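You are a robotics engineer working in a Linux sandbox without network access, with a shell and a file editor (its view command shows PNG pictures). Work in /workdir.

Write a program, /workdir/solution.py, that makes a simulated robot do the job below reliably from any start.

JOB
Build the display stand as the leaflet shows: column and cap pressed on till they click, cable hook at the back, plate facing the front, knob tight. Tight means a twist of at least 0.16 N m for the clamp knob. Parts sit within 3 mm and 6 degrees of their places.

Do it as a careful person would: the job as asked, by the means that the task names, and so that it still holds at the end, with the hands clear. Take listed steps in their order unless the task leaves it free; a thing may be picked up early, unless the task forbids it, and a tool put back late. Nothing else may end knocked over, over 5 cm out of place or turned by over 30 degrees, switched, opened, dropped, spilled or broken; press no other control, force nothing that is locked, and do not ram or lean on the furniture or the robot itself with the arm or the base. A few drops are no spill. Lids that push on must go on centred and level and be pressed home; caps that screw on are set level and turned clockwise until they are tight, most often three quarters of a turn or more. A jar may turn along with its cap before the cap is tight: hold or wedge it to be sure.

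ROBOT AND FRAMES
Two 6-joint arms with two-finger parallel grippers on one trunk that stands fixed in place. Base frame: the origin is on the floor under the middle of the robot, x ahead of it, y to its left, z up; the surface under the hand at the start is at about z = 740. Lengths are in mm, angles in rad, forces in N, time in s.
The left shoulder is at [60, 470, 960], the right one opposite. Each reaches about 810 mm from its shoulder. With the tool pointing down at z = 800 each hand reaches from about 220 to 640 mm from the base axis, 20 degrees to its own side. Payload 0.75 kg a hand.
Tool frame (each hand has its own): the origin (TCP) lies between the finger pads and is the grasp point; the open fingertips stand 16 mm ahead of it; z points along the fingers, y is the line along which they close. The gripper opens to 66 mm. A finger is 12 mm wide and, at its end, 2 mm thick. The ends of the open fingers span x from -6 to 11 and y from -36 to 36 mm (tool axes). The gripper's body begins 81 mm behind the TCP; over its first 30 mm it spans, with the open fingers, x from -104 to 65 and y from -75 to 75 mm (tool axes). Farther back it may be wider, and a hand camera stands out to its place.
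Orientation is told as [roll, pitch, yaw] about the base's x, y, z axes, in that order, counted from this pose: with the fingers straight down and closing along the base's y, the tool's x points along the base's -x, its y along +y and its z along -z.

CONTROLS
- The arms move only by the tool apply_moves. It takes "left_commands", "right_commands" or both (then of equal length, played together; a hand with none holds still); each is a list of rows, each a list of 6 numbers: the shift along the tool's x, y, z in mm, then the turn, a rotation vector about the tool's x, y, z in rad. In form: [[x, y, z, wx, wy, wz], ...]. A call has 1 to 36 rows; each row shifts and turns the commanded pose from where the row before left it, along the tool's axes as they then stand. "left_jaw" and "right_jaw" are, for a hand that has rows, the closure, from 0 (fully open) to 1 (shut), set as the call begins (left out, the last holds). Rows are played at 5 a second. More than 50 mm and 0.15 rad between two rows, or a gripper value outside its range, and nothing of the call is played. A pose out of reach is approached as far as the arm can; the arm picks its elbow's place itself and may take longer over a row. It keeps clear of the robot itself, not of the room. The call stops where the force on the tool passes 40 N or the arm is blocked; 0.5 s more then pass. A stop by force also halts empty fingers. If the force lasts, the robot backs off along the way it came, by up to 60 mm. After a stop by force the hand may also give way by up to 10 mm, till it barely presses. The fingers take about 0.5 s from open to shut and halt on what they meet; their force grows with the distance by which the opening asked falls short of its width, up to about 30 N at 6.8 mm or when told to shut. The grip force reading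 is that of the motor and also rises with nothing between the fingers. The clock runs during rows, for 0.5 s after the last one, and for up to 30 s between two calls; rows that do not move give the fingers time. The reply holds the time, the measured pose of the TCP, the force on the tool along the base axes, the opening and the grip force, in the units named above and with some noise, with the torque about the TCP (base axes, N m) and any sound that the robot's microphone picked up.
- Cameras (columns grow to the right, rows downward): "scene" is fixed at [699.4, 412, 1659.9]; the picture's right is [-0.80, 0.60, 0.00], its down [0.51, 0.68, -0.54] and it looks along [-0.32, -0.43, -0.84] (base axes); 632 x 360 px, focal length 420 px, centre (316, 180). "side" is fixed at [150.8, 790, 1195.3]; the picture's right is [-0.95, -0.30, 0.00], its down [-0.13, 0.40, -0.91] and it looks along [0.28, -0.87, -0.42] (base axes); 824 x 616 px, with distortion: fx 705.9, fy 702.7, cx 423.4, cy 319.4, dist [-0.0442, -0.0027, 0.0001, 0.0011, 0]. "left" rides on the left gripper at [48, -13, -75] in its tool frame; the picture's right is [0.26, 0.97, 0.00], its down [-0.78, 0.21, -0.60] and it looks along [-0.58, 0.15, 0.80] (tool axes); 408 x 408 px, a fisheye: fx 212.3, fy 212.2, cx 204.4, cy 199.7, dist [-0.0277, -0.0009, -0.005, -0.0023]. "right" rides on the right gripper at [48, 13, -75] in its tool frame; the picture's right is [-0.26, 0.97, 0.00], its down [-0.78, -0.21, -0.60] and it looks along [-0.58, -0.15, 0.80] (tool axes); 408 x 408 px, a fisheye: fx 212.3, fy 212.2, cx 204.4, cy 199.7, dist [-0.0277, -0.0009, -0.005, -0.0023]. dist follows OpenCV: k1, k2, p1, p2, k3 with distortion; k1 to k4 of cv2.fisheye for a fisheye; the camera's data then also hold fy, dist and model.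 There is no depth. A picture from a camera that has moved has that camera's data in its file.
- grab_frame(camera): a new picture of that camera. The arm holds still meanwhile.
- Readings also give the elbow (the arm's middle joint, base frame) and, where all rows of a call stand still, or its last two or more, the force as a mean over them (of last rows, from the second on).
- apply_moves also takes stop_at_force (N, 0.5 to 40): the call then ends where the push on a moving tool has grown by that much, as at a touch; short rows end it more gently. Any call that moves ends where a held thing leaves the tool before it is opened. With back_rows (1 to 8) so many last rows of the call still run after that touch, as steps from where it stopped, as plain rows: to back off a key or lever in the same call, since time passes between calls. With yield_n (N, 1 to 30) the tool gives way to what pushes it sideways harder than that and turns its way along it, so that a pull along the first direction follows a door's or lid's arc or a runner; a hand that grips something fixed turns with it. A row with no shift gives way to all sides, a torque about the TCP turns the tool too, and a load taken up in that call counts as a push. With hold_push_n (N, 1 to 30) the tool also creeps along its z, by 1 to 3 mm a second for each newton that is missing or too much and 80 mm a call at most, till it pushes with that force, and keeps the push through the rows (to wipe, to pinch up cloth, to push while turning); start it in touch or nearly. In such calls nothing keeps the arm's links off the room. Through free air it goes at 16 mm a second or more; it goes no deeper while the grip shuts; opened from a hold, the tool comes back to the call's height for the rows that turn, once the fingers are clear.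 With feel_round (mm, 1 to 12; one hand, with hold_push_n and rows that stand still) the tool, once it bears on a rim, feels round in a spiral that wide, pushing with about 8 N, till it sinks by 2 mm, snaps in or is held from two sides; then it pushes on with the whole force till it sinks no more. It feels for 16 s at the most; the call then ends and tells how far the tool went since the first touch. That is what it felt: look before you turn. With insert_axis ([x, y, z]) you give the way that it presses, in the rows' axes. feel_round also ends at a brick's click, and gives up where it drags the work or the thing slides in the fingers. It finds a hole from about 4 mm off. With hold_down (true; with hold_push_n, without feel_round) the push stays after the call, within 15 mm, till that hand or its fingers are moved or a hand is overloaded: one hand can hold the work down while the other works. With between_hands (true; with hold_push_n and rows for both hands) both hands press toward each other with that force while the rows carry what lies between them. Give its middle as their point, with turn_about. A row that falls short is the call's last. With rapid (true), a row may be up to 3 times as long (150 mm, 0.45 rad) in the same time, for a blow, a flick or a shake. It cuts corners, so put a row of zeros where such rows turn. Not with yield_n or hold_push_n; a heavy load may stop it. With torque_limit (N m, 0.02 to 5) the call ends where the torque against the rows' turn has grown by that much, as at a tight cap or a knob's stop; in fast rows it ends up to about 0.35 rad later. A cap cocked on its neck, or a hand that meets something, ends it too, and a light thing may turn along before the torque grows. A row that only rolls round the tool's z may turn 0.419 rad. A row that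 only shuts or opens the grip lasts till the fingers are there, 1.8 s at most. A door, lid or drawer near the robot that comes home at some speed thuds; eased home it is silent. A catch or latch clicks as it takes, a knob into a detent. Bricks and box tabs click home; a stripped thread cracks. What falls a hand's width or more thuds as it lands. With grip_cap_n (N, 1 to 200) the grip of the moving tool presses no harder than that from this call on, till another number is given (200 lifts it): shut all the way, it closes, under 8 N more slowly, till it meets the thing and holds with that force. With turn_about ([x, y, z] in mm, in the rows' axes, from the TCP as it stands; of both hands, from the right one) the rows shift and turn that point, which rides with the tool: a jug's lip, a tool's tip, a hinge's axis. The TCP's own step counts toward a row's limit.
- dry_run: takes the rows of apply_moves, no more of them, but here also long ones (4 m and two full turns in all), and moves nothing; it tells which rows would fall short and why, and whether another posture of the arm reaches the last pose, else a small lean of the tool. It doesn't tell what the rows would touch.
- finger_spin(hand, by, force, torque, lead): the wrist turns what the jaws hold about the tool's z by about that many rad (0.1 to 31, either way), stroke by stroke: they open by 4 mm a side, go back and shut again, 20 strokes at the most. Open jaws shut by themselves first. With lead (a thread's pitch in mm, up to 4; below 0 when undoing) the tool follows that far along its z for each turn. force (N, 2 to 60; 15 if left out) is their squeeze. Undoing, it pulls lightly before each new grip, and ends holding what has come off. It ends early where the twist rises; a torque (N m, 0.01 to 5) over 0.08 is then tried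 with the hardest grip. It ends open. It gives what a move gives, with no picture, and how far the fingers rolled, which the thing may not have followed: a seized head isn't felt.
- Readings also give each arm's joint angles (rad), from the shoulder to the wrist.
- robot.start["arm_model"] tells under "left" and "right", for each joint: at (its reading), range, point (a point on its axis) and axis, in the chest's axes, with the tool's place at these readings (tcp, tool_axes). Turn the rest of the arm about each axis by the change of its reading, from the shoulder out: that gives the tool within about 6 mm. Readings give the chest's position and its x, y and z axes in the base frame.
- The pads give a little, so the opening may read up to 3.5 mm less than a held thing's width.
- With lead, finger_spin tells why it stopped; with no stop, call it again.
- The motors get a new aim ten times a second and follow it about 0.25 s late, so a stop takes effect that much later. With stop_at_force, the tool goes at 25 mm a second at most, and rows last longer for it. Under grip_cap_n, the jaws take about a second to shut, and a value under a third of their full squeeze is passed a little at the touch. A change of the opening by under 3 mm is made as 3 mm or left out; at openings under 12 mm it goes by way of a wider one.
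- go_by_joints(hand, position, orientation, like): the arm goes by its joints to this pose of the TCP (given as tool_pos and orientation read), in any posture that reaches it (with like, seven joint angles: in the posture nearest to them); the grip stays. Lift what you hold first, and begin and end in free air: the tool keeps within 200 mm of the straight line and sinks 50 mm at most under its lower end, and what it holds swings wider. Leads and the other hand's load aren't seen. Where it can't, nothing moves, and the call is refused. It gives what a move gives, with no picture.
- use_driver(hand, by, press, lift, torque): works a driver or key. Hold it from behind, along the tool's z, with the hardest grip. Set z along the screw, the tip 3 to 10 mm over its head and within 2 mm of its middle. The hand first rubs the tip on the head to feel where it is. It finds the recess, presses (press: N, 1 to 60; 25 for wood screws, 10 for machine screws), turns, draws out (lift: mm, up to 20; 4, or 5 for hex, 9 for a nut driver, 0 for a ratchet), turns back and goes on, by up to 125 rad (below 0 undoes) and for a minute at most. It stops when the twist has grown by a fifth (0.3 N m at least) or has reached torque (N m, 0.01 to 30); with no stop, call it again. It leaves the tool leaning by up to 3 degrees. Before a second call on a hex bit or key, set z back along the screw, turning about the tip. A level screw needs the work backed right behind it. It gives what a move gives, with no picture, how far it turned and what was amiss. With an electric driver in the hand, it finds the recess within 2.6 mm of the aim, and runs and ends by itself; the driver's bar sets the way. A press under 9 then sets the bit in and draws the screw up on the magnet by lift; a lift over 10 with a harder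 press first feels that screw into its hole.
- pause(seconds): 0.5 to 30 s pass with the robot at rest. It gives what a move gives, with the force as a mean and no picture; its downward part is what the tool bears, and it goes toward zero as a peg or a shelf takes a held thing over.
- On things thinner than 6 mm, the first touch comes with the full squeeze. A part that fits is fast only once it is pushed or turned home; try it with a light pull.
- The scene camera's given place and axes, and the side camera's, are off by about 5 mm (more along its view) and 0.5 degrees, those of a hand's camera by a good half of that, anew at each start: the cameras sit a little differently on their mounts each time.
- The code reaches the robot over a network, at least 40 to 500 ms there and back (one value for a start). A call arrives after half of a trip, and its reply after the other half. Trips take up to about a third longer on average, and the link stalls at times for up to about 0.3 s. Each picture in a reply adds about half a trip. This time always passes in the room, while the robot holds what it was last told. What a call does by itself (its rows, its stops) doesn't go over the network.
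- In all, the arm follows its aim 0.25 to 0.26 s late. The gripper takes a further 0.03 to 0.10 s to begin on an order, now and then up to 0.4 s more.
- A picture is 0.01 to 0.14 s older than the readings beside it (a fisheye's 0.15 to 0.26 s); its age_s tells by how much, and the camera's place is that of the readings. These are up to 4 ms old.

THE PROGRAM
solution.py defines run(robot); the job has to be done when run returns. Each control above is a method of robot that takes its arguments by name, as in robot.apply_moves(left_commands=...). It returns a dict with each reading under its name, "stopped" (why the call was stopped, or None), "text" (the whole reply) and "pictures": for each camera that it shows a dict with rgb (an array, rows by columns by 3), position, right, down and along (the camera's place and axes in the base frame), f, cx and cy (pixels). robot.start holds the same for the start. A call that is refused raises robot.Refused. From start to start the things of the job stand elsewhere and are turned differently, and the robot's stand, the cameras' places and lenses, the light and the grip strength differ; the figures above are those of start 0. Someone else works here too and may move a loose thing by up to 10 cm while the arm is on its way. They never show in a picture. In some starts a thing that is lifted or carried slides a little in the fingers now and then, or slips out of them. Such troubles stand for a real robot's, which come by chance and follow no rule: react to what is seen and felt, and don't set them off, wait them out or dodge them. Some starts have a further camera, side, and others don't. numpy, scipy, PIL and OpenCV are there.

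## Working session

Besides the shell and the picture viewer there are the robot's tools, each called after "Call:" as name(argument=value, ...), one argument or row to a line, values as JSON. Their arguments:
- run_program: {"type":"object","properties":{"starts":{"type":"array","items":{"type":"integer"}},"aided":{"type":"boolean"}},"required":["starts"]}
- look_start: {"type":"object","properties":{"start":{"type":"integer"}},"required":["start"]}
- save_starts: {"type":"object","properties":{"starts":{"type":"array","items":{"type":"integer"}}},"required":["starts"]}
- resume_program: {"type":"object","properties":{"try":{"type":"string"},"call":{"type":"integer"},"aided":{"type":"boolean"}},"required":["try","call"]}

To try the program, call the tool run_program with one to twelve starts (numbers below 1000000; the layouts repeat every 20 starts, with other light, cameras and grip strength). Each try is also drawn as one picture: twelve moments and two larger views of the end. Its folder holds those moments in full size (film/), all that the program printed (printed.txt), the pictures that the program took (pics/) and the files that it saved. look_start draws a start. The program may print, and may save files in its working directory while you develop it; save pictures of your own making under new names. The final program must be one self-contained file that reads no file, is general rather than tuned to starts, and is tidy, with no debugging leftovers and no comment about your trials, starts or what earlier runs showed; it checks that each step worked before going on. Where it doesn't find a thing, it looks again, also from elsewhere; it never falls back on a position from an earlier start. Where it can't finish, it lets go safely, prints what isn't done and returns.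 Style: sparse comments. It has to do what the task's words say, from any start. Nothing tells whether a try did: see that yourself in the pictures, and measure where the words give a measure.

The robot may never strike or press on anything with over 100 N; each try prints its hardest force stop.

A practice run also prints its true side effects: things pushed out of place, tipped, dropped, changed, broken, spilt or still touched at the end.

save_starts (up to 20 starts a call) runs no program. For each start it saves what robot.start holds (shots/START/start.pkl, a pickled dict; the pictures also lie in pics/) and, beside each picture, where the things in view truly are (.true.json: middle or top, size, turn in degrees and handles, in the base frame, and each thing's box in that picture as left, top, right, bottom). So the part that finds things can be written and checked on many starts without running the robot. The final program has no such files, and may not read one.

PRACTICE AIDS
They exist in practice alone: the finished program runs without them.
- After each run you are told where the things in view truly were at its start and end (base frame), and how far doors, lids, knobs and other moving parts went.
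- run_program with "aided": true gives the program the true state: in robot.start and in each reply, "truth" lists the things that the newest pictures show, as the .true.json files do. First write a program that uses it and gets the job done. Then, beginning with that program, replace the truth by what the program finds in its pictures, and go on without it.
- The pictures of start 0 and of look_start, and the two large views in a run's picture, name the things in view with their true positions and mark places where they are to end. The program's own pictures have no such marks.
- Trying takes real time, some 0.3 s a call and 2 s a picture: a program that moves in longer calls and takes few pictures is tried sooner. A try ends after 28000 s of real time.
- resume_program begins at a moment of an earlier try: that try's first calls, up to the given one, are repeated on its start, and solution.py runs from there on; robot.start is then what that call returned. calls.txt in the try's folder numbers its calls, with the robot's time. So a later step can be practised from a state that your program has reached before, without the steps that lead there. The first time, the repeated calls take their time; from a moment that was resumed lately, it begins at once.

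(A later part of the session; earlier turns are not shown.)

```bash
cd /workdir; cat src/find.py
```

```text
# Finding things by their colours and outlines

TINT = {"board": "light", "foot": "dark", "boot": "dark", "cap": "dark", "arm": "dark", "spacer": "grey",
        "column": "pale", "clip": "red", "knob": "red", "plate": "blue", "washer": "gold"}
BAND = 12.0
ON_PEG = {"plate": pose([0, 0, 38.7], ry(0.055)), "washer": pose(8 * UP)}
LYING_LOOSE = spread_of([5, 5, 4], [0.1, 0.1, 0.08])
# How far a part may shift unnoticed
ON_GROUND, IN_HAND = spread_of([3, 3, 2], [0.02, 0.02, 0.06]), spread_of([2.5, 0.3, 2.5], [0.015, 0.06, 0.015])
# The pegs that are part of the board
PEGS = [block(x - r, x + r, y - r, y + r, 0, top) for x, y, r, top in ((-86, 190, 4.5, 60), (-86, 190, 8, 38),
                                                                       (-90, 285, 5, 8))]
WALL = block(-700, 700, 570, 700, -10, 700)
CELL = 3.0
MERIT = np.array([0.6, 0.2, 0.2])
RANDOM = np.random.default_rng(0)


def soft(x):
    return 0.5 + 0.5 * np.tanh(x / 2)


def tint_maps(image):
    """How far each pixel has each tint, judged against the green mat."""
    r, g, b = np.moveaxis(cv2.GaussianBlur(image, (0, 0), 0.8) + 4, -1, 0)
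    ratios = np.log(np.stack([r / g, b / g, (r + g + b) / 3], -1))
    mat = ratios[(ratios[..., 0] < -0.16) & (ratios[..., 1] < -0.08) & (ratios[..., 2] > 4)]
    mat = np.median(mat, 0) if len(mat) > 1500 else np.float32([-0.28, -0.22, 4.75])
    warm, cold, bright = np.moveaxis(ratios - mat, -1, 0)
    maps = {"green": soft((0.17 - warm) / 0.04) * soft((0.15 - cold) / 0.04),
            "red": soft((warm - 0.68) / 0.06) * soft((cold + 0.35) / 0.06),
            "blue": soft((cold - 0.2) / 0.03) * soft((cold - warm + 0.1) / 0.04),
            "gold": soft((-0.16 - cold) / 0.04) * soft((warm - 0.18) / 0.03) * soft((0.75 - warm) / 0.06)}
    plain = np.clip(1 - sum(maps.values()), 0, 1)
    for name, share in (("dark", -bright), ("grey", 0.3 - bright), ("pale", bright + 0.3), ("light", bright - 0.1)):
        maps[name] = plain * soft(share / 0.09)
    maps["grey"] += maps["green"] * soft((-0.25 - bright) / 0.07)
    return maps


def edge_field(image):
    """The strength of the edges from 0 to 1, as a vector at twice the angle of their normals."""
    smooth = cv2.GaussianBlur(image, (0, 0), 0.7)
    gy, gx = np.gradient(smooth, axis=(0, 1))
    field = cv2.GaussianBlur(np.stack([(gx * gx - gy * gy).mean(-1), 2 * (gx * gy).mean(-1)], -1), (0, 0), 0.7)
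    return field / (norm(field) + (2.5 + 0.06 * smooth.mean(-1)) ** 2)[..., None]


class Scan:
    """A view prepared for searching, with the gripper and the given things blanked out."""

    def __init__(self, view, known=()):
        self.view = view
        height, width = view.rgb.shape[:2]
        uv = np.stack(np.meshgrid(np.arange(1.5, width, 4), np.arange(1.5, height, 4)), -1)
        hidden = view.hidden(900 * view.rays(uv.reshape(-1, 2)), [(t.shape, t.where()) for t in known])
        hidden = cv2.resize(hidden.reshape(uv.shape[:2]).astype(np.float32), (width, height))
        self.clear = (hidden < 0.15).astype(np.float32)
        self.tints, self.field = tint_maps(view.image), edge_field(view.image) * self.clear[..., None]
        self.ready = {}

    def maps(self, kind):
        if kind not in self.ready:
            own = self.tints[TINT[kind]]
            dark = self.tints["dark"]
            other = {"board": self.tints["green"], "column": dark, "spacer": 1 - dark}.get(kind, 1 - own)
            colours = [np.where(self.clear, own, 0.5), np.where(self.clear, other, 0.6)]
            self.ready = {kind: np.dstack([self.field, *colours]).astype(np.float32)}
        return self.ready[kind]

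    def at(self, points, image):
        """The image's values at points of the room, and how well these are seen."""
        P = apply(inv(self.view.node.T), points)
        uv = self.view.project(P)
        weight = self.view.sample(uv, self.clear) * self.view.inside(uv) * np.minimum(350 / norm(P), 1.2) ** 2
        return self.view.sample(uv, image), weight

    def sees(self, kind, T):
        weight = self.at(apply(T, SPOTS[kind]), self.clear)[1]
        return weight.mean() * np.mean(weight > 0)


class Look:
    """How a kind of thing looks in one scan at about the pose T: its edges, and spots in and around it."""

    def __init__(self, scan, kind, T):
        self.view, self.maps = scan.view, scan.maps(kind)
        X = inv(self.view.node.T) @ T
        shape, eye = SHAPES[kind], inv(X)[:3, 3]
        p, t, m, weight, contour = shape.outline(eye, max(1, len(shape.axis) // 220))
        uv, n, _ = self.view.linearise(X, p, t, m)
        weight = weight / crowding(uv)
        self.normals = np.c_[n[:, 0] ** 2 - n[:, 1] ** 2, 2 * n[:, 0] * n[:, 1]] * (weight / weight.sum())[:, None]
        inside = SPOTS[kind][~shape.blocked(SPOTS[kind] + 1.5 * unit(eye - SPOTS[kind]), eye)]
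        around = (p + 3 * norm(eye - p)[:, None] / self.view.f[0] * m)[contour]
        around = around[~shape.blocked(around + 700 * unit(around - eye), eye)]
        if kind == "column":
            inside, around = inside[inside[:, 2] > BAND + 2], inside[inside[:, 2] < BAND - 1]
        if kind == "board":
            out, depth = unit(m * [1, 1, 0]), np.resize([4, 8, 14, 22], (len(p), 1))
            inside, around = p - depth * out, p + 0.8 * depth * out
        self.points = np.c_[np.r_[p, inside, around], np.ones(len(p) + len(inside) + len(around))].T.astype(np.float32)
        self.ends = len(p), len(p) + len(inside)

    def rate(self, T):
        """For each of the poses T, how well the edges, the colours inside and those around agree, from 0 to 1."""
        P = (inv(self.view.node.T) @ T)[:, :3].astype(np.float32) @ self.points
        edges, inside, around = np.split(self.view.sample(self.view.project(P.swapaxes(1, 2)), self.maps), self.ends, 1)
        colours = [part.sum(1) / max(part.shape[1], 1) for part in (inside[..., 2], around[..., 3])]
        along = edges[..., 0] * self.normals[:, 0] + edges[..., 1] * self.normals[:, 1]
        return np.stack([along.clip(0, None).sum(1), *colours], -1)


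class Pattern:
    """The looks of a kind of thing in those scans that show it best."""

    def __init__(self, scans, kind, T, most=4):
        weights = np.array([scan.sees(kind, T) + 1e-6 for scan in scans])
        chosen = np.argsort(-weights)[:most]
        self.looks, self.weights = [Look(scans[i], kind, T) for i in chosen], weights[chosen]

    def rate(self, T):
        return np.average([look.rate(T) for look in self.looks], 0, self.weights)

    def improve(self, guess, count=400, rounds=12, mix=MERIT):
        """Draws ever closer samples round a pose, given with its covariance. Returns the best pose and its merit."""
        T, spread = guess
        mean, stiffness = np.zeros(6), np.linalg.inv(spread)
        for _ in range(rounds):
            d = mean + RANDOM.normal(size=(count, 6)) @ np.linalg.cholesky(spread).T
            merit = self.rate(moved(T, d)) @ mix - 0.002 * dot(d @ stiffness, d)
            order = np.argsort(-merit)[:count // 14]
            mean, spread = d[order].mean(0), 0.75 * np.cov(d[order].T) + 0.25 * spread
        return moved(T, d[order[0]]), merit[order[0]]


def surface_spots(kind):
    points = SHAPES[kind].skin(4 if kind != "board" else 100)
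    points = RANDOM.permutation(points[np.abs(SHAPES[kind].distance(points)) < 0.3])
    return np.r_[points[:110], points[points[:, 2] < BAND][:40 * (kind == "column")]]


SPOTS = {kind: surface_spots(kind) for kind in SHAPES}


def scout(sight, kind, scan, tries=1):
    """Gives a sight the pose that a wide search finds as its hint."""
    guess, camera = sight.guess(), sight.view.node
    covariance = 2 * camera.belief.covariance(guess) + np.diag(spread_of(0.3, 0.003) ** 2)
    pattern = Pattern([scan], kind, camera.T @ guess.T)
    found = [pattern.improve((camera.T @ guess.T, covariance)) for _ in range(tries)]
    sight.hint = inv(camera.T) @ max(found, key=lambda f: f[1])[0]


def slipped(scan, part, before):
    """The likeliest poses in the hand of a part that may have swung round or slid between the pads."""
    hand, found = part.parent.where(), []
    A = adjoint(inv(before) @ pose(PAD))
    covariance = A @ np.diag(spread_of([7, 0.3, 7], [0.01, 0.08, 0.01]) ** 2) @ A.T
    mix = MERIT * [1, 0, 0] if part.kind == "column" else MERIT
    for T in hand @ pose(PAD, ry(np.arange(-1.6, 1.61, 0.2))) @ pose(-PAD) @ before:
        pattern = Pattern([scan], part.kind, T)
        T, merit = pattern.improve((T, covariance), 300, 6, mix)
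        if part.kind == "column":
            lengthwise = backed(T, np.arange(-100, 100, 0.7))
            T = lengthwise[(pattern.rate(lengthwise) @ mix).argmax()]
            T, merit = pattern.improve((T, covariance / 9), 100, 3, mix)
        found.append((T, merit))
    return [inv(hand) @ T for T, _ in sorted(found, key=lambda f: -f[1])[:6]]


def loose(T, point, sigma):
    """The pose T, with the covariance of shifts along the room's axes and turns about a point of the thing."""
    A = adjoint(inv(T) @ pose(apply(T, point)))
    return T, A @ np.diag(np.square(sigma)) @ A.T


class Border(Sight):
    """A sight of the board that, while it seeks far and wide, heeds only steps from cream to green."""

    def __init__(self, scan, board, others):
        super().__init__(scan.view, board.shape, board.place, others)
        self.contrast = (scan.tints["green"] - scan.tints["light"]).astype(np.float32)

    def search(self, uv, n, spread):
        if spread < 3:
            return super().search(uv, n, spread)
        s = np.arange(-2.5 * spread - 2, 2.5 * spread + 2.1)
        side = self.view.sample(uv[:, None] + s[:, None] * n[:, None], self.contrast)
        step, s = ((side[:, 4:] - side[:, :-4]).clip(0, 2) / 2) ** 2, s[2:-2]
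        k = (step * np.exp(-0.5 * (s / (1.5 * spread)) ** 2)).argmax(1)
        return s[k], step[np.arange(len(k)), k]


def mean_at(image, points, R):
    """For each cell of a plan view, the mean of its values at the points, turned by R round that cell."""
    cells = np.round((points @ R.T)[:, :2] / CELL).astype(int)
    half = np.abs(cells).max()
    kernel = np.zeros((2 * half + 1,) * 2, np.float32)
    np.add.at(kernel, tuple((cells + half).T), 1 / len(cells))
    return cv2.filter2D(image.astype(np.float32), -1, kernel)


def wedge(x, half_width):
    s, profile = Shape(), ((0, -8), (175, 262), (330, 262), (330, -8))
    s.solid([[x - back, y, z] for y in (-half_width, half_width) for back, z in profile])
    return s.done()


def usual_rests(kind):
    return [ON_PEG[kind]] if kind in ON_PEG else RESTS[kind][:1 + (kind == "column")]


def all_rests(kind):
    return usual_rests(kind)[:kind in ON_PEG] + RESTS[kind]


class Scene(Room):
    """What is known of the things on the table."""

    def __init__(self, belief):
        super().__init__()
        self.belief = belief
        in_front = pose([470, -60, BOARD_TOP], rz(np.pi))
        self.board = Thing(belief, "board", in_front, spread_of([70, 70, 0.3], [0.001, 0.001, 0.06]))
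        self.things.append(self.board)

    def furnish(self):
        """Marks the pegs, the leaflets behind the board and the wall beside it as things to keep clear of."""
        self.fixtures += [(shape, self.board.T) for shape in PEGS + [wedge(-168, 285), wedge(-330, 700), WALL]]

    def parts(self, kind):
        return [t for t in self.things if t.kind == kind]

    def sight(self, view, thing):
        return Sight(view, thing.shape, thing.place, [t for t in self.things if t is not thing])

    def lose(self, thing):
        self.things.remove(thing)
        thing.forget()

    def ground(self, p):
        height = np.full(p.shape[:-1], TABLE)
        for thing, top in [(self.board, BOARD_TOP)] + [(foot, BOARD_TOP + FOOT_TOP) for foot in self.parts("foot")]:
            height[thing.shape.distance(apply(inv(thing.T), lift(p[..., :2], top - 4))) < 0] = top
        return height

    def level(self, thing):
        """Where a part seems to lie flat on level ground, takes that for certain. Returns whether it does."""
        points = apply(thing.T, SKINS[thing.kind])
        under = np.full(1, BOARD_TOP) if thing.kind == "foot" else self.ground(points)
        for rest in RESTS[thing.kind]:
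            turn = Rotation.align_vectors([UP], [thing.T[:3, :3] @ rest[2, :3]])[0]
            middle = apply(thing.T, MIDDLES[thing.kind])
            height = under[0] + apply(rest, MIDDLES[thing.kind])[2]
            flat = pose(lift(middle[:2], height), turn.as_matrix()) @ pose(-middle) @ thing.T
            if np.ptp(under) == 0 and turn.magnitude() < 0.07 and norm(flat[:3, 3] - thing.T[:3, 3]) < 4:
                upright = pose(MIDDLES[thing.kind], rest[:3, :3].T)
                sigma = spread_of([99, 99, 0.3], [0.003, 0.003, 9])
                self.belief.update([Tie(lambda: thing.guess() @ upright, flat @ upright, sigma)], (1, 1))
                return True
        return False

    def on_table(self, p):
        x, y, _ = np.moveaxis(apply(inv(self.board.T), p), -1, 0)
        return (-290 < x) & (x < 190) & (abs(y) < 560) & ((x > -160) | (abs(y) > 230))

    def anchor(self, view):
        """Ties a view to the board, however far off its camera is read."""
        scan = Scan(view)
        sight = Border(scan, self.board, self.things[1:])
        spreads = (20, 18, 16, 12, 10, 8, 6, 4, 3, 2, 1.5, 1, 1)
        if self.belief.sigma(sight.guess())[:3].max() > 25:
            scout(sight, "board", scan, 3)
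            spreads = (0, 0) + spreads
        return bool(self.belief.absorb([sight], spreads, 0.6))

    def refit(self, view, thing, trust=0.55):
        """Fits a thing that may have shifted, with all that is on it. Returns the share of its edges that are seen."""
        before, scan, own = self.belief.save(), Scan(view), self.sight(view, thing)
        own.measure(own.guess().T, 1, True)
        best, expected, first = (0.0, 0.0, before), own.count, thing.T

        def starts():
            yield from ((first, 0.25, 1.0), (first, 1, 1.1))
            if best[1] < trust:
                yield from [(T, 1, 1.25) for T in slipped(scan, thing, first)] if thing.parent else [(first, 3, 1.2)]

        for T, scale, handicap in starts():
            self.belief.restore(before)
            thing.T = T
            sigma, pivot = (IN_HAND, PAD) if thing.parent else (ON_GROUND, apply(thing.T, MIDDLES[thing.kind]))
            thing.loosen(scale * sigma * spread_of(1, min(1, 100 / thing.shape.reach)), inv(thing.T) @ pose(pivot))
            own = self.sight(view, thing)
            sights = [own] + [self.sight(view, t) for t in self.things if t is not thing and t.root() is thing]
            if scale >= 1:
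                scout(own, thing.kind, scan)
            good = self.belief.absorb(sights, HINTED if scale >= 1 else FINE)
            own.score *= min(1, own.count / (0.6 * expected + 1))
            merit = sum(s.support - 0.2 * s.count for s in good) / handicap
            if merit > best[0]:
                best = merit, max(s.score for s in good), self.belief.save()
        self.belief.restore(best[2])
        lies_oddly = best[1] and not thing.parent and not self.level(thing)
        return best[1] - 0.1 * (lies_oddly and norm(difference(first, thing.T) * spread_of(1, 50)) > 4)

    def choose_fit(self, view, thing, poses):
        """Rests a thing at that one of the poses which the view bears out best. Returns whether it is seen at all."""
        sight, before, first, merits = self.sight(view, thing), self.belief.save(), thing.rest, []
        for thing.T in poses:
            sight.measure(sight.guess().T, 1.5, True)
            merits.append(sight.support - 0.3 * sight.count)
        thing.rest_at(poses[np.argmax(merits)])
        if self.belief.absorb([sight], least=0.36):
            colour = Look(Scan(view), thing.kind, thing.where()).rate(thing.where()[None])[0, 1]
            if sight.score + colour > 0.95 + 0.2 * (thing.T[2, 3] > poses[0][2, 3] + 20):
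                thing.rest = thing.T
                return True
        self.belief.restore(before)
        thing.rest = first
        return False

    def plan_view(self, scans, tint, height):
        """A grid this high over the ground, and the edges and the tint that the scans agree on there."""
        grid = np.stack(np.meshgrid(np.arange(-310, 211, CELL), np.arange(-580, 581, CELL), indexing="ij"), -1)
        points = apply(self.board.T, lift(grid, 0))
        points[..., 2] = ndimage.gaussian_filter(self.ground(points), 15 / CELL) + height
        seen = [scan.at(points, np.dstack([norm(scan.field), scan.tints[tint]])) for scan in scans]
        total = sum(weight for _, weight in seen)[..., None] + 0.5
        edges, own = np.moveaxis(sum(value * weight[..., None] for value, weight in seen) / total, -1, 0)
        return points, edges - ndimage.gaussian_filter(edges, 7 / CELL), own

    def guesses(self, scans, kind, rest, count):
        """Rough poses in which a kind of part may be lying in a given way."""
        shape, eye = SHAPES[kind], apply(inv(rest), 3000 * UP)
        p, _, m, _, contour = shape.outline(eye)
        rim, around = apply(rest, p), apply(rest, (p + 7 * m)[contour])
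        hull = planes_of(apply(rest, shape.points)[:, :2])
        around = around[(around[:, :2] @ hull[:, :2].T + hull[:, 2]).max(1) > 0]
        top = apply(rest, SKINS[kind][~shape.blocked(SKINS[kind] + unit(eye), eye)])
        height = np.percentile(rim[:, 2], 70)
        rim = rim[np.abs(rim[:, 2] - height) < 12]
        across = (rim - rim.mean(0))[:, :2] @ np.linalg.eigh(np.cov(rim[:, :2].T))[1][:, 0]
        tint, weight = TINT[kind], 0.2 if kind == "column" else 0.4
        if kind == "column" and height > 100:
            tint, top = "dark", 0.6 * top
        points, edges, own = self.plan_view(scans, tint, height)
        period = 2 * np.pi / (TURNS[kind] if abs(rest[2, 2]) > 0.99 else 1)
        turns = rz(np.linspace(0, period, int(period * norm(rim[:, :2]).max() / 6) + 1, endpoint=False))
        merit = np.array([np.minimum(mean_at(edges, rim[across > 0], R), mean_at(edges, rim[across <= 0], R))
                          + weight * (mean_at(own, top, R) - (1 + (tint == "gold")) * mean_at(own, around, R))
                          for R in turns]) * self.on_table(points)
        window = 1 + int(len(turns) / period / 2), 9, 9
        peaks = np.argwhere((merit > 0.04) & (merit == ndimage.maximum_filter(merit, window, mode="wrap")))
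        return [pose(points[i, j] - height * UP, self.board.T[:3, :3] @ turns[k]) @ rest
                for k, i, j in peaks[np.argsort(-merit[tuple(peaks.T)])][:count]]

    def polish(self, scans, kind, T, share, rounds):
        sigma = share * LYING_LOOSE * spread_of(1, min(1, 60 / SHAPES[kind].reach))
        return Pattern(scans, kind, T).improve(loose(T, MIDDLES[kind], sigma), 140, rounds)

    def add(self, kind, T, views):
        """Adds a part near the pose T and fits it to the views. Returns it, and the share of its edges seen."""
        thing = Thing(self.belief, kind, pose(apply(T, MIDDLES[kind])), spread_of(3, 0.08))
        thing.become(thing.guess() @ (inv(thing.T) @ T), np.zeros(6))
        sights = [self.sight(view, thing) for view in views]
        self.belief.update(sights)
        self.things.append(thing)
        return thing, sum(s.support for s in sights) / (sum(s.count for s in sights) + 15)

    def overlaps(self, kind, T):
        spots, middle = apply(raised(T, 4), SPOTS[kind]), apply(T, MIDDLES[kind])
        return any((t.shape.distance(apply(inv(t.where()), spots)) < -1).mean() > 0.04
                   or norm(middle - apply(t.where(), MIDDLES[t.kind])) < 15 for t in self.things[1:])

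    def find(self, kinds, views, rests, on_foot=False):
        """Adds one part of each of the listed kinds that the views show. Returns the kinds still missing."""
        scans = [Scan(view, [t for t in self.things[1:] if not (on_foot and t.kind == "foot")]) for view in views]
        candidates = []
        for kind in dict.fromkeys(kinds):
            count = kinds.count(kind)
            rough = [self.polish(scans, kind, T, 0.6, 1)
                     for rest in rests(kind) for T in self.guesses(scans, kind, rest, 5 + count)]
            for T, _ in sorted(rough, key=lambda r: -r[1])[:1 + count]:
                candidates.append((kind, *self.polish(scans, kind, self.polish(scans, kind, T, 1, 4)[0], 0.4, 4)))
        missing = list(kinds)
        for kind, T, merit in sorted(candidates, key=lambda c: -c[2]):
            if kind in missing and merit > 0.47 and not self.overlaps(kind, T):
                saved = self.belief.save()
                thing, share = self.add(kind, T, views)
                if merit + share > 1.0:
                    missing.remove(kind)
                    self.level(thing)
                else:
                    self.lose(thing)
                    self.belief.restore(saved)
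        return missing
```

```bash
cd /workdir; cat src/work.py src/job.py
```

```text
# Looking at things and handling them

PARK = (290, 340, 1020, 0, 0)
LOOKOUTS = np.array([(420, 40, 1010, 0.7, 0.15), (360, 110, 1010, 0.5, -0.2), (530, 180, 1010, 0, 0.2),
                     (530, 330, 1010, -0.6, -0.2), (380, 280, 1010, 0.9, -0.1), PARK])
# Parts that are easy to tell come first
SEARCH_ORDER = (["foot"], ["arm", "plate", "knob", "clip", "boot", "cap"], ["washer", "spacer", "spacer", "column"])


class Missing(Trouble):
    def __init__(self, thing):
        super().__init__(f"the {thing.kind} is not where it was")
        self.thing = thing


def posture(arm, x, outward, z, yaw, slant):
    side = SIDE[arm.name]
    return inverse(arm.name, aim([x, -side * outward, z], side * yaw, slant))


class Worker:
    def __init__(self, robot):
        self.robot, self.belief, self.sounds = robot, Belief(), []
        self.scene = Scene(self.belief)
        self.arms = [Arm(robot, self.belief, name, self.sounds) for name in SIDE]
        self.planner = Planner(self.scene, self.arms)
        self.views, self.mishaps = [], 0
        for arm, partner in itertools.permutations(self.arms):
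            arm.partner = partner

    def park(self, arm):
        if norm(arm.q - posture(arm, *PARK)) > 0.1:
            self.scene.travel(arm, posture(arm, *PARK))

    def go(self, arm, q, opening=None):
        self.park(arm.partner)
        self.scene.travel(arm, q, opening)

    def shoot(self, arm, keep=False):
        while self.views and not keep:
            self.views.pop().node.forget()
        for thing in self.scene.things:
            if thing.rest is not None:
                thing.fade(thing.rest, PLAY[thing.kind], 0.85)
        self.views.append(arm.picture())
        self.views[-1].screens = bodies(arm.partner)
        return self.views[-1]

    def look(self, arm, *doubtful, least=0.36):
        """Fits the estimates to a new picture. The doubtful things may have shifted, and have to be seen."""
        scene, view = self.scene, self.shoot(arm)
        self.belief.absorb([scene.sight(view, t) for t in scene.things if t.root() not in doubtful])
        for thing in [thing for thing in doubtful if scene.refit(view, thing) < least]:
            raise Missing(thing)
        return view

    def search(self, groups, rests):
        """Looks over the table, and then again from elsewhere, till a part of each listed kind is found."""
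        scene, views = self.scene, []
        for lap in range(2):
            for arm, lookout in itertools.product(self.arms, LOOKOUTS):
                q = posture(arm, *lookout + lap * scene.random.uniform(-1, 1, 5) * [50, 50, 30, 0.5, 0.15])
                room = scene.gap(arm, q[None], hand_cloud(OPEN, arm.held), scene.obstacles())
                if np.isfinite(strain(q)) and room > 20:
                    self.go(arm, q, None if arm.held else OPEN)
                    if scene.anchor(self.shoot(arm, bool(views))):
                        views.append(self.views[-1])
            for on_foot in (False, True) if views else ():
                groups = [scene.find(kinds, views, rests, on_foot) for kinds in groups if kinds]
                if not any(groups):
                    return
                rests = all_rests

    def reach(self, arm, part, tool, width):
        """Brings the fingers to a pose in a part's frame, checking on the way that the part is still there."""
        planned = part.where() @ tool
        self.go(arm, arm.solve(backed(planned, APPROACH)), min(width + SLACK, OPEN) if width else 0)
        self.look(arm, part.root())
        if norm(difference(planned, part.where() @ tool) * spread_of(1, 50)) > 15:
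            raise Trouble(f"the {part.kind} has shifted")
        arm.straight(backed(part.where() @ tool, 22), 12)
        self.look(arm, part.root())
        arm.settle(backed(part.where() @ tool, 22), 2.5)
        arm.straight(part.where() @ tool, 6, learn=False)

    def grasp(self, arm, part, tool, width):
        self.reach(arm, part, tool, width)
        small = part.kind in ("washer", "plate", "knob")
        if arm.settle(part.where() @ tool, 1.8 - 0.3 * small, tries=3 + 4 * small) > 4.5 - 2 * small:
            raise Trouble(f"the fingers did not get round the {part.kind}")
        arm.grip(0)
        if not width - 5 < arm.width < width + 4:
            raise Trouble(f"the fingers did not shut on the {part.kind}")

    def pick(self, arm, part, tool, width):
        self.grasp(arm, part, tool, width)
        part.hand_to(arm, np.zeros(6))
        part.loosen(spread_of(1.2, 0.03), tool @ pose(PAD))
        arm.held, arm.held_width = part, arm.width
        self.mishaps, self.planner.tried = 0, []
        centred = spread_of([99, 0.4, 99], [0.02, 9, 0.02 if TURNS[part.kind] < 12 else 9])
        self.belief.update([Tie(lambda: part.guess() @ tool @ pose(PAD), pose(PAD), centred)], (1, 1))
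        arm.straight(raised(arm.where(), LIFT), 8)
        self.look(arm, part)

    def check_hold(self, arm, planned, *doubtful):
        self.look(arm, arm.held, *doubtful)
        if norm(difference(planned, arm.held.T) * spread_of(0.7, 100)) > 16:
            raise Trouble(f"the {arm.held.kind} has shifted in the fingers")

    def put(self, arm, spot):
        part = arm.held
        self.go(arm, arm.solve(raised(spot, LIFT) @ inv(part.T)))
        with contextlib.suppress(Missing if self.mishaps > 1 else ()):
            self.check_hold(arm, part.T)
        arm.straight(raised(spot, 6) @ inv(part.T))
        if arm.settle(raised(spot, 6) @ inv(part.T), 3) > 10 + 5 * self.mishaps:
            raise Trouble(f"the {part.kind} did not come down where it should")
        arm.straight(raised(spot, -1.5) @ inv(part.T), 2, learn=False)
        part.hand_to(None, spread_of(1, 0.02))
        self.scene.level(part)
        self.let_go(arm)

    def let_go(self, arm):
        arm.held = None
        arm.relax()
        arm.grip(min(arm.width + SLACK + 2, OPEN))
        self.scene.withdraw(arm)

    def rake(self, arm, part, tool, pull):
        """Draws a ring along by the shut fingertips in its bore."""
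        self.reach(arm, part, tool, 0)
        G = part.where() @ tool
        arm.settle(G, 2, TIP)
        for beyond in (14, 0):
            arm.straight(pose(pull + beyond * unit(pull)) @ G, 5, learn=False)
        part.become(pose(pull) @ part.T, spread_of([4, 4, 3], [0.05, 0.05, 0.15]))
        self.scene.withdraw(arm)
        self.look(arm, part)

    def drag(self, arm, foot, tool, path):
        """Slides the foot by its stub."""
        self.grasp(arm, foot, tool, HOLDS["foot"][0][1])
        path = foot.T @ inv(path[0]) @ path
        poses, force = np.concatenate([line(a, b, 3) for a, b in zip(path @ tool, path[1:] @ tool)]), 4.0
        for _ in range(30):
            here = arm.where()[:3, 3]
            k = norm(poses[:, :3, 3] - here).argmin()
            G = poses[min(k + 5, len(poses) - 1)]
            pull = force * unit((G[:3, 3] - here) * [1, 1, 0])
            if k >= len(poses) - 2 or force > 30 or arm.exert(G, [pull] * 2, PAD):
                break
            force += 0.25 * np.clip(norm(G[:3, 3] - here) - norm(arm.where()[:3, 3] - here) - 2, -8, 12)
        arm.relax()
        T = arm.where() @ inv(tool)
        foot.become(pose(lift(T[:2, 3], BOARD_TOP), rz(heading(T))), spread_of([3, 3, 0.3], [0.003, 0.003, 0.08]))
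        self.scene.board.loosen(spread_of([1.5, 1.5, 0], [0, 0, 0.005]))
        self.let_go(arm)
        self.look(arm, foot)

    def recover(self, trouble):
        """Frees the hands after a trouble, and forgets what has turned out wrong."""
        self.mishaps += 1
        for arm in self.arms:
            if arm.held:
                arm.play([arm.command] * 3, check=False)
            if arm.lost_hold():
                self.scene.lose(arm.held)
                arm.held = None
            if self.scene.gap(arm, arm.q[None], hand_cloud(arm.width, arm.held), self.scene.obstacles()) < 12:
                self.scene.withdraw(arm) if arm.held else self.let_go(arm)
            if arm.held:
                self.scene.refit(self.shoot(arm), arm.held, trust=1.0)
        if isinstance(trouble, Missing) and not trouble.thing.parent:
            self.find_again(trouble.thing)

    def find_again(self, thing):
        """Searches for a thing that has been moved; what is on it goes with it."""
        scene = self.scene
        if not any(arm.held for arm in self.arms):
            arm, q = self.planner.choose_view(thing)
            self.go(arm, q, OPEN)
            with contextlib.suppress(Missing):
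                return self.look(arm, thing, least=0.5)
        family = [t for t in scene.things if t.root() is thing]
        scene.things = [t for t in scene.things if t not in family]
        known = scene.parts(thing.kind)
        try:
            self.search([[thing.kind]], all_rests)
        finally:
            found = [t for t in scene.parts(thing.kind) if t not in known]
            scene.things += family
        if found:
            thing.become(found[0].guess(), np.zeros(6))
            scene.lose(found[0])
        elif thing.kind != "foot":
            scene.lose(thing)

    def persist(self, advance, tries):
        """Works on, recovering from each trouble, till advance reports that it is through."""
        last = None
        for _ in range(tries):
            try:
                if last:
                    trouble, last = last, None
                    self.recover(trouble)
                if advance():
                    return
            except Trouble as trouble:
                print(f"Trouble: {trouble}.")
                last = trouble
        raise Defeat(last or "it did not work after many tries")


# The job

CLICKING = ("column", "cap")
PRESSES = (10, 15, 19, 22, 25, 28, 31, 34)
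# Feeling for the post would swing these thin rings round in the fingers, so they are first set down anew this often
PECKS = {"boot": 4, "clip": 2}
PITCH, STROKE, KNOB_OPENING, KNOB_GRIP = 1.25, 2.4, 40.0, 22.0
TIGHT = 0.34


class Job(Worker):
    def __init__(self, robot):
        super().__init__(robot)
        self.steps, self.done, self.site = make_steps(), 0, pose()

    def run(self):
        try:
            self.persist(self.survey, 2)
            self.build()
        except (Defeat, self.robot.Refused) as reason:
            print(f"Giving up: {reason}. Not done: {', '.join(step.kind for step in self.steps[self.done:])}.")
        self.clear_hands()

    def build(self):
        for step in self.steps[self.done:]:
            self.sounds.clear()
            self.persist(functools.partial(self.advance, step), 30)
            print(f"The {step.kind} is on.")
            self.done += 1

    def clear_hands(self):
        for arm in self.arms:
            try:
                self.recover(None)
                if arm.held:
                    spot = self.planner.choose_spot(self.step_of(arm.held), arm)[1]
                    self.let_go(arm) if spot is None else self.put(arm, spot)
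                self.park(arm)
            except (Trouble, self.robot.Refused) as trouble:
                print(f"The {arm.name} hand may not be clear: {trouble}.")

    def part(self, kind):
        return self.scene.parts(kind)[0]

    def step_of(self, part):
        return next(step for step in self.steps if step.kind == part.kind and step.part in (None, part))

    def holder(self):
        return next((arm for arm in self.arms if arm.held), None)

    def clicked(self):
        """Whether a catch has snapped shut in this step, and not popped open since."""
        heard = " ".join(self.sounds)
        return heard.rfind("snap") > heard.rfind("pop")

    def survey(self):
        self.park(self.arms[0])
        self.search(SEARCH_ORDER, usual_rests)
        if not self.scene.parts("foot"):
            raise Trouble("the foot was not found")
        self.scene.furnish()
        return True

    def advance(self, step):
        """Takes a step one stage further. Returns whether it is complete."""
        arm = self.holder()
        if step.part:
            return self.secure(step)
        if step.kind == "column" and norm((self.part("foot").T - self.site)[:3, 3]) > 20:
            self.draw_near()
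        elif not arm:
            self.fetch(step)
        elif arm.held.kind != step.kind:
            self.set_down(arm)
        else:
            self.deliver(step, arm)
        return False

    def draw_near(self):
        """Slides the foot to where both hands can work on it, after clearing its way."""
        foot = self.part("foot")
        plan = self.planner.choose_drag(foot, self.steps)
        if not plan:
            self.site = foot.T
            return
        arm, tool, path, blockers, whole_way = plan
        keep_clear = [(foot.shape, T) for T in whole_way[::-3]]
        for part in [holder.held for holder in self.arms if holder.held] + blockers:
            if not part.parent:
                hand, grip, width = self.planner.choose_pick(self.step_of(part), part, keep_clear)
                self.pick(hand, part, grip, width)
            self.set_down(part.parent, keep_clear)
        self.drag(arm, foot, tool, path)

    def set_down(self, arm, keep_clear=()):
        spot = self.planner.choose_spot(self.step_of(arm.held), arm, keep_clear)[1]
        if spot is None:
            raise Trouble(f"there is no room to put the {arm.held.kind} down")
        self.put(arm, spot)

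    def fetch(self, step):
        parts = [part for part in self.scene.parts(step.kind) if not part.parent]
        if len(parts) < sum(later.kind == step.kind for later in self.steps[self.done:]):
            return self.seek(step)
        step.maybe_on = False
        for part in parts:
            with contextlib.suppress(OutOfReach):
                arm, tool, width = self.planner.choose_pick(step, part)
                return self.pick(arm, part, tool, width)
        if step.kind not in RINGS or lean(part.T) > 0.3:
            self.find_again(part)
            raise OutOfReach(f"neither hand can get at the {step.kind}")
        arm, tool, pull = self.planner.choose_rake(part)
        self.rake(arm, part, tool, pull)

    def seek(self, step):
        """Looks for a missing part by turns on the table and on its post, onto which it may have dropped."""
        step.searches += 1
        if step.searches > 8:
            raise Defeat(f"the {step.kind} was not found")
        if step.maybe_on:
            step.part = Thing(self.belief, step.kind, step.rest, np.zeros(6), self.part(step.base))
            step.part.rest_at(step.rest)
            self.scene.things.append(step.part)
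        else:
            self.search([[step.kind]], all_rests)
        step.maybe_on = not step.maybe_on

    def deliver(self, step, arm):
        """Installs the part in the hand, or puts it down where it can be taken in a better way."""
        cost, seat, low = self.planner.choose_seat(step, arm)
        cost += 3 * max(self.mishaps - 1, 0)
        if cost > step.detour() + 0.5:
            other, spot = self.planner.choose_spot(step, arm)
            if spot is not None and other + step.detour() <= cost:
                step.regrasps += 1
                return self.put(arm, spot)
        if not np.isfinite(cost):
            raise Trouble(f"the {step.kind} can neither be installed nor put down")
        self.install(step, arm, seat, low)

    def install(self, step, arm, seat, low):
        part, base = arm.held, self.part(step.base)
        step.maybe_on = True
        self.thread(step, arm, seat)
        G, origin = base.where() @ raised(seat, low) @ inv(part.T), part.T[:3, 3]
        if step.kind in CLICKING:
            with contextlib.suppress(Trouble):
                self.lead_down(arm, G, origin)
            self.press(arm, G, origin)
            if not self.entered(step, arm, seat):
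                raise Trouble(f"the {part.kind} did not go in straight")
        step.part, part.parent, arm.held = part, base, None
        part.rest_at(step.rest)
        if step.kind not in CLICKING + ("knob",):
            self.lead_down(arm, G, origin)
        self.let_go(arm)

    def offset(self, step, arm, seat):
        return difference(self.part(step.base).where() @ seat, arm.held.where())

    def entered(self, step, arm, seat):
        """Whether the part in the hand is on its post."""
        if step.kind in CLICKING and self.clicked():
            return True
        if self.offset(step, arm, seat)[2] < step.entry - 3.5:
            self.look(arm, arm.held)
        d = self.offset(step, arm, seat)
        return d[2] < step.entry - 3.5 and norm(d[:2]) < 4 and norm(d[3:5]) < 0.1

    def thread(self, step, arm, seat):
        """Gets the part in the hand onto the tip of its post."""
        part, base, planned, misses = arm.held, self.part(step.base), arm.held.T, 0
        offset = functools.partial(self.offset, step, arm, seat)

        def goal(height):
            return base.where() @ raised(seat, max(step.entry + height, 0)) @ inv(part.T)

        self.go(arm, arm.solve(goal(HOVER)))
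        for _ in range(9):
            self.check_hold(arm, planned, base.root())
            near = norm(offset()[:2]) < 5
            arm.settle(goal(8), 1.2, part.T[:3, 3])
            if near and norm(offset()[:2]) < 2.5:
                arm.straight(goal(-8 if step.base == "arm" else -11), 4, learn=False)
                if self.entered(step, arm, seat):
                    return
                misses += 1
                if misses > PECKS.get(part.kind, 0) and norm(offset()[3:5]) < 0.1:
                    arm.feel_for_hole()
                    if self.entered(step, arm, seat):
                        return
            if offset()[2] < step.entry + 4:
                arm.straight(raised(arm.where(), step.entry + HOVER - offset()[2]))
        raise Trouble(f"the {part.kind} does not go onto its place")

    def lead_down(self, arm, G, point):
        arm.straight(G, learn=False)
        for force in (6, 12):
            if (arm.where() - G)[2, 3] > 6:
                arm.exert(G, [-force * UP] * 2, point)

    def press(self, arm, G, point):
        """Pushes down ever harder, till a click is heard or the fingers slide."""
        for force in PRESSES:
            if self.clicked() or (G - arm.where())[2, 3] > 6 or arm.exert(G, [-force * UP] * 2, point):
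                break
        arm.relax()

    def inspect(self, step):
        """Looks at a part on its post. Returns how high it is over its seat, or None if it is not there."""
        part = step.part
        turns = np.arange(-0.7, 0.51, 0.05) if step.kind == "plate" else [0.0]
        poses = [raised(step.rest, height) @ pose(R=rz(turn))
                 for height in np.arange(0, step.entry, 1.5) for turn in turns]
        for attempt in range(3):
            arm, q = self.planner.choose_view(part, attempt > 0)
            self.go(arm, q, OPEN)
            if self.scene.choose_fit(self.look(arm, part.root()), part, poses):
                return part.T[2, 3] - step.seat[2, 3]
        return None

    def secure(self, step):
        """Checks a part on its post and works on what is amiss. Returns whether all is well."""
        if step.kind in CLICKING and self.clicked():
            return True
        part, height = step.part, self.inspect(step)
        if height is None:
            self.scene.lose(part)
            step.part, step.fast, step.maybe_on = None, False, False
            raise Trouble(f"the {step.kind} is not on its post")
        if step.kind == "knob":
            return self.clamp(step, height)
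        if step.kind in CLICKING and (step.pushes < 2 or height > 0.8):
            self.press_with_tips(step)
        elif height > (6 if step.base == "arm" else 3) + step.pushes:
            self.push_home(step)
        else:
            part.rest_at(step.rest @ pose(R=rz(heading(inv(step.rest) @ part.T) * (step.kind == "plate"))))
            return True
        return False

    def press_with_tips(self, step):
        point = [14.6, 0, COLUMN_LENGTH] if step.kind == "column" else [0, 0, CAP_TOP]
        tools = [turn @ aim(point, 0, slant) @ pose(-TIP)
                 for turn in turns_of(step.kind) for slant in np.arange(0, 0.9, 0.1)]
        arm, tool, _ = self.planner.choose_touch(step.part, tools, 0)
        self.reach(arm, step.part, tool, 0)
        self.press(arm, step.part.where() @ tool, TIP)
        step.pushes += 1
        self.scene.withdraw(arm)

    def push_home(self, step):
        """Takes hold of a part that is stuck on its post, and leads it down."""
        part, grasps = step.part, all_grasps(step.kind)
        fit, low = step.fit(grasps)
        usable = np.isfinite(fit) & (grasps.width == grasps.width[0])
        step.pushes += 1
        arm, tool, width = self.planner.choose_touch(part, grasps.tool[usable], grasps.width[0])
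        self.grasp(arm, part, tool, width)
        lowest = low[norm(difference(tool, grasps.tool)).argmin()]
        height = min(lowest, part.T[2, 3] - step.seat[2, 3])
        self.lead_down(arm, part.parent.where() @ raised(step.seat, height - 3) @ tool, PAD)
        part.rest_at(step.rest)
        self.let_go(arm)

    # The knob

    def clamp(self, step, height):
        plate = self.part("plate")
        if not step.fast:
            self.tighten(step, height)
            return False
        if self.inspect(self.step_of(plate)) is None:
            raise Trouble("the plate cannot be seen")
        askew = wrap(heading(plate.where()) - heading(self.part("foot").T))
        if abs(askew) < 0.055:
            return True
        self.slacken(step)
        self.swivel(plate, 0.03 - askew)
        return False

    def at_knob(self, arm, height, roll, above=0.0):
        """The joint readings that put the pads round the knob and the roll axis on the stud, or the hand above that."""
        middle = apply(self.part("arm").where() @ self.steps[-1].seat, (KNOB_GRIP + height + above) * UP)
        x, y, _ = middle - shoulder(arm.name)
        G = aim(middle, np.arctan2(y, x), above / 200) @ arm.flange.T @ arm.drift.T
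        return np.r_[arm.solve(G)[:5], SIDE[arm.name] * roll]

    def come_to_knob(self, height, roll):
        arm = min(self.arms, key=lambda a: strain(self.at_knob(a, height, 0), True))
        self.go(arm, self.at_knob(arm, height, roll, 50), KNOB_OPENING + 4)
        for above in (20, 0):
            self.look(arm, self.part("foot"))
            arm.straight(arm.links(self.at_knob(arm, height, roll, above))[1], 5)
        return arm

    def hold_knob(self, arm, height, roll):
        arm.settle(arm.links(self.at_knob(arm, height, roll))[1], 1.5, PAD * UP)
        arm.grip(0)
        if not 26 < arm.width < 34:
            raise Trouble("the fingers did not shut on the knob")

    def tighten(self, step, height):
        arm = self.come_to_knob(height, -STROKE)
        for _ in range(13):
            self.hold_knob(arm, height, -STROKE)
            if arm.roll(2 * STROKE - 0.3, 0.3 if height > 3.5 else 0.13, torque_limit=0.25) and self.twist_home(arm):
                step.fast, height = True, 0
                break
            turned = SIDE[arm.name] * arm.q[5] + STROKE
            height = max(height - PITCH * turned / (2 * np.pi), 0)
            arm.grip(KNOB_OPENING)
            arm.roll(-turned, 0.4)
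        step.part.rest_at(raised(step.rest, height))
        self.let_go(arm)

    def twist_home(self, arm):
        """Turns on in small steps till the twist tells that the knob is tight."""
        arm.relax()
        for turn in [0.05] + [0.03] * 12:
            arm.roll(turn, 0.1)
            if arm.twist > TIGHT:
                return True
        return False

    def slacken(self, step):
        arm = self.come_to_knob(0, 1.0)
        self.hold_knob(arm, 0, 1.0)
        step.fast = False
        arm.roll(-2.0, 0.13)
        self.let_go(arm)

    def swivel(self, plate, angle):
        """Turns the plate on the stud by the top edge of its blade."""
        tools = [aim([46.6, 0, 52], yaw, slant) @ pose(-PAD)
                 for yaw in (np.pi / 2, -np.pi / 2) for slant in np.arange(-0.4, 0.7, 0.1)]
        goal = plate.T @ pose(R=rz(angle))
        arm, tool, width = self.planner.choose_touch(plate, tools, 3.2)
        self.grasp(arm, plate, tool, width)
        plate.rest_at(goal)
        arm.straight(plate.where() @ tool, 2, learn=False)
        arm.settle(plate.where() @ tool, 1.0)
        self.let_go(arm)


def run(robot):
    Job(robot).run()
```

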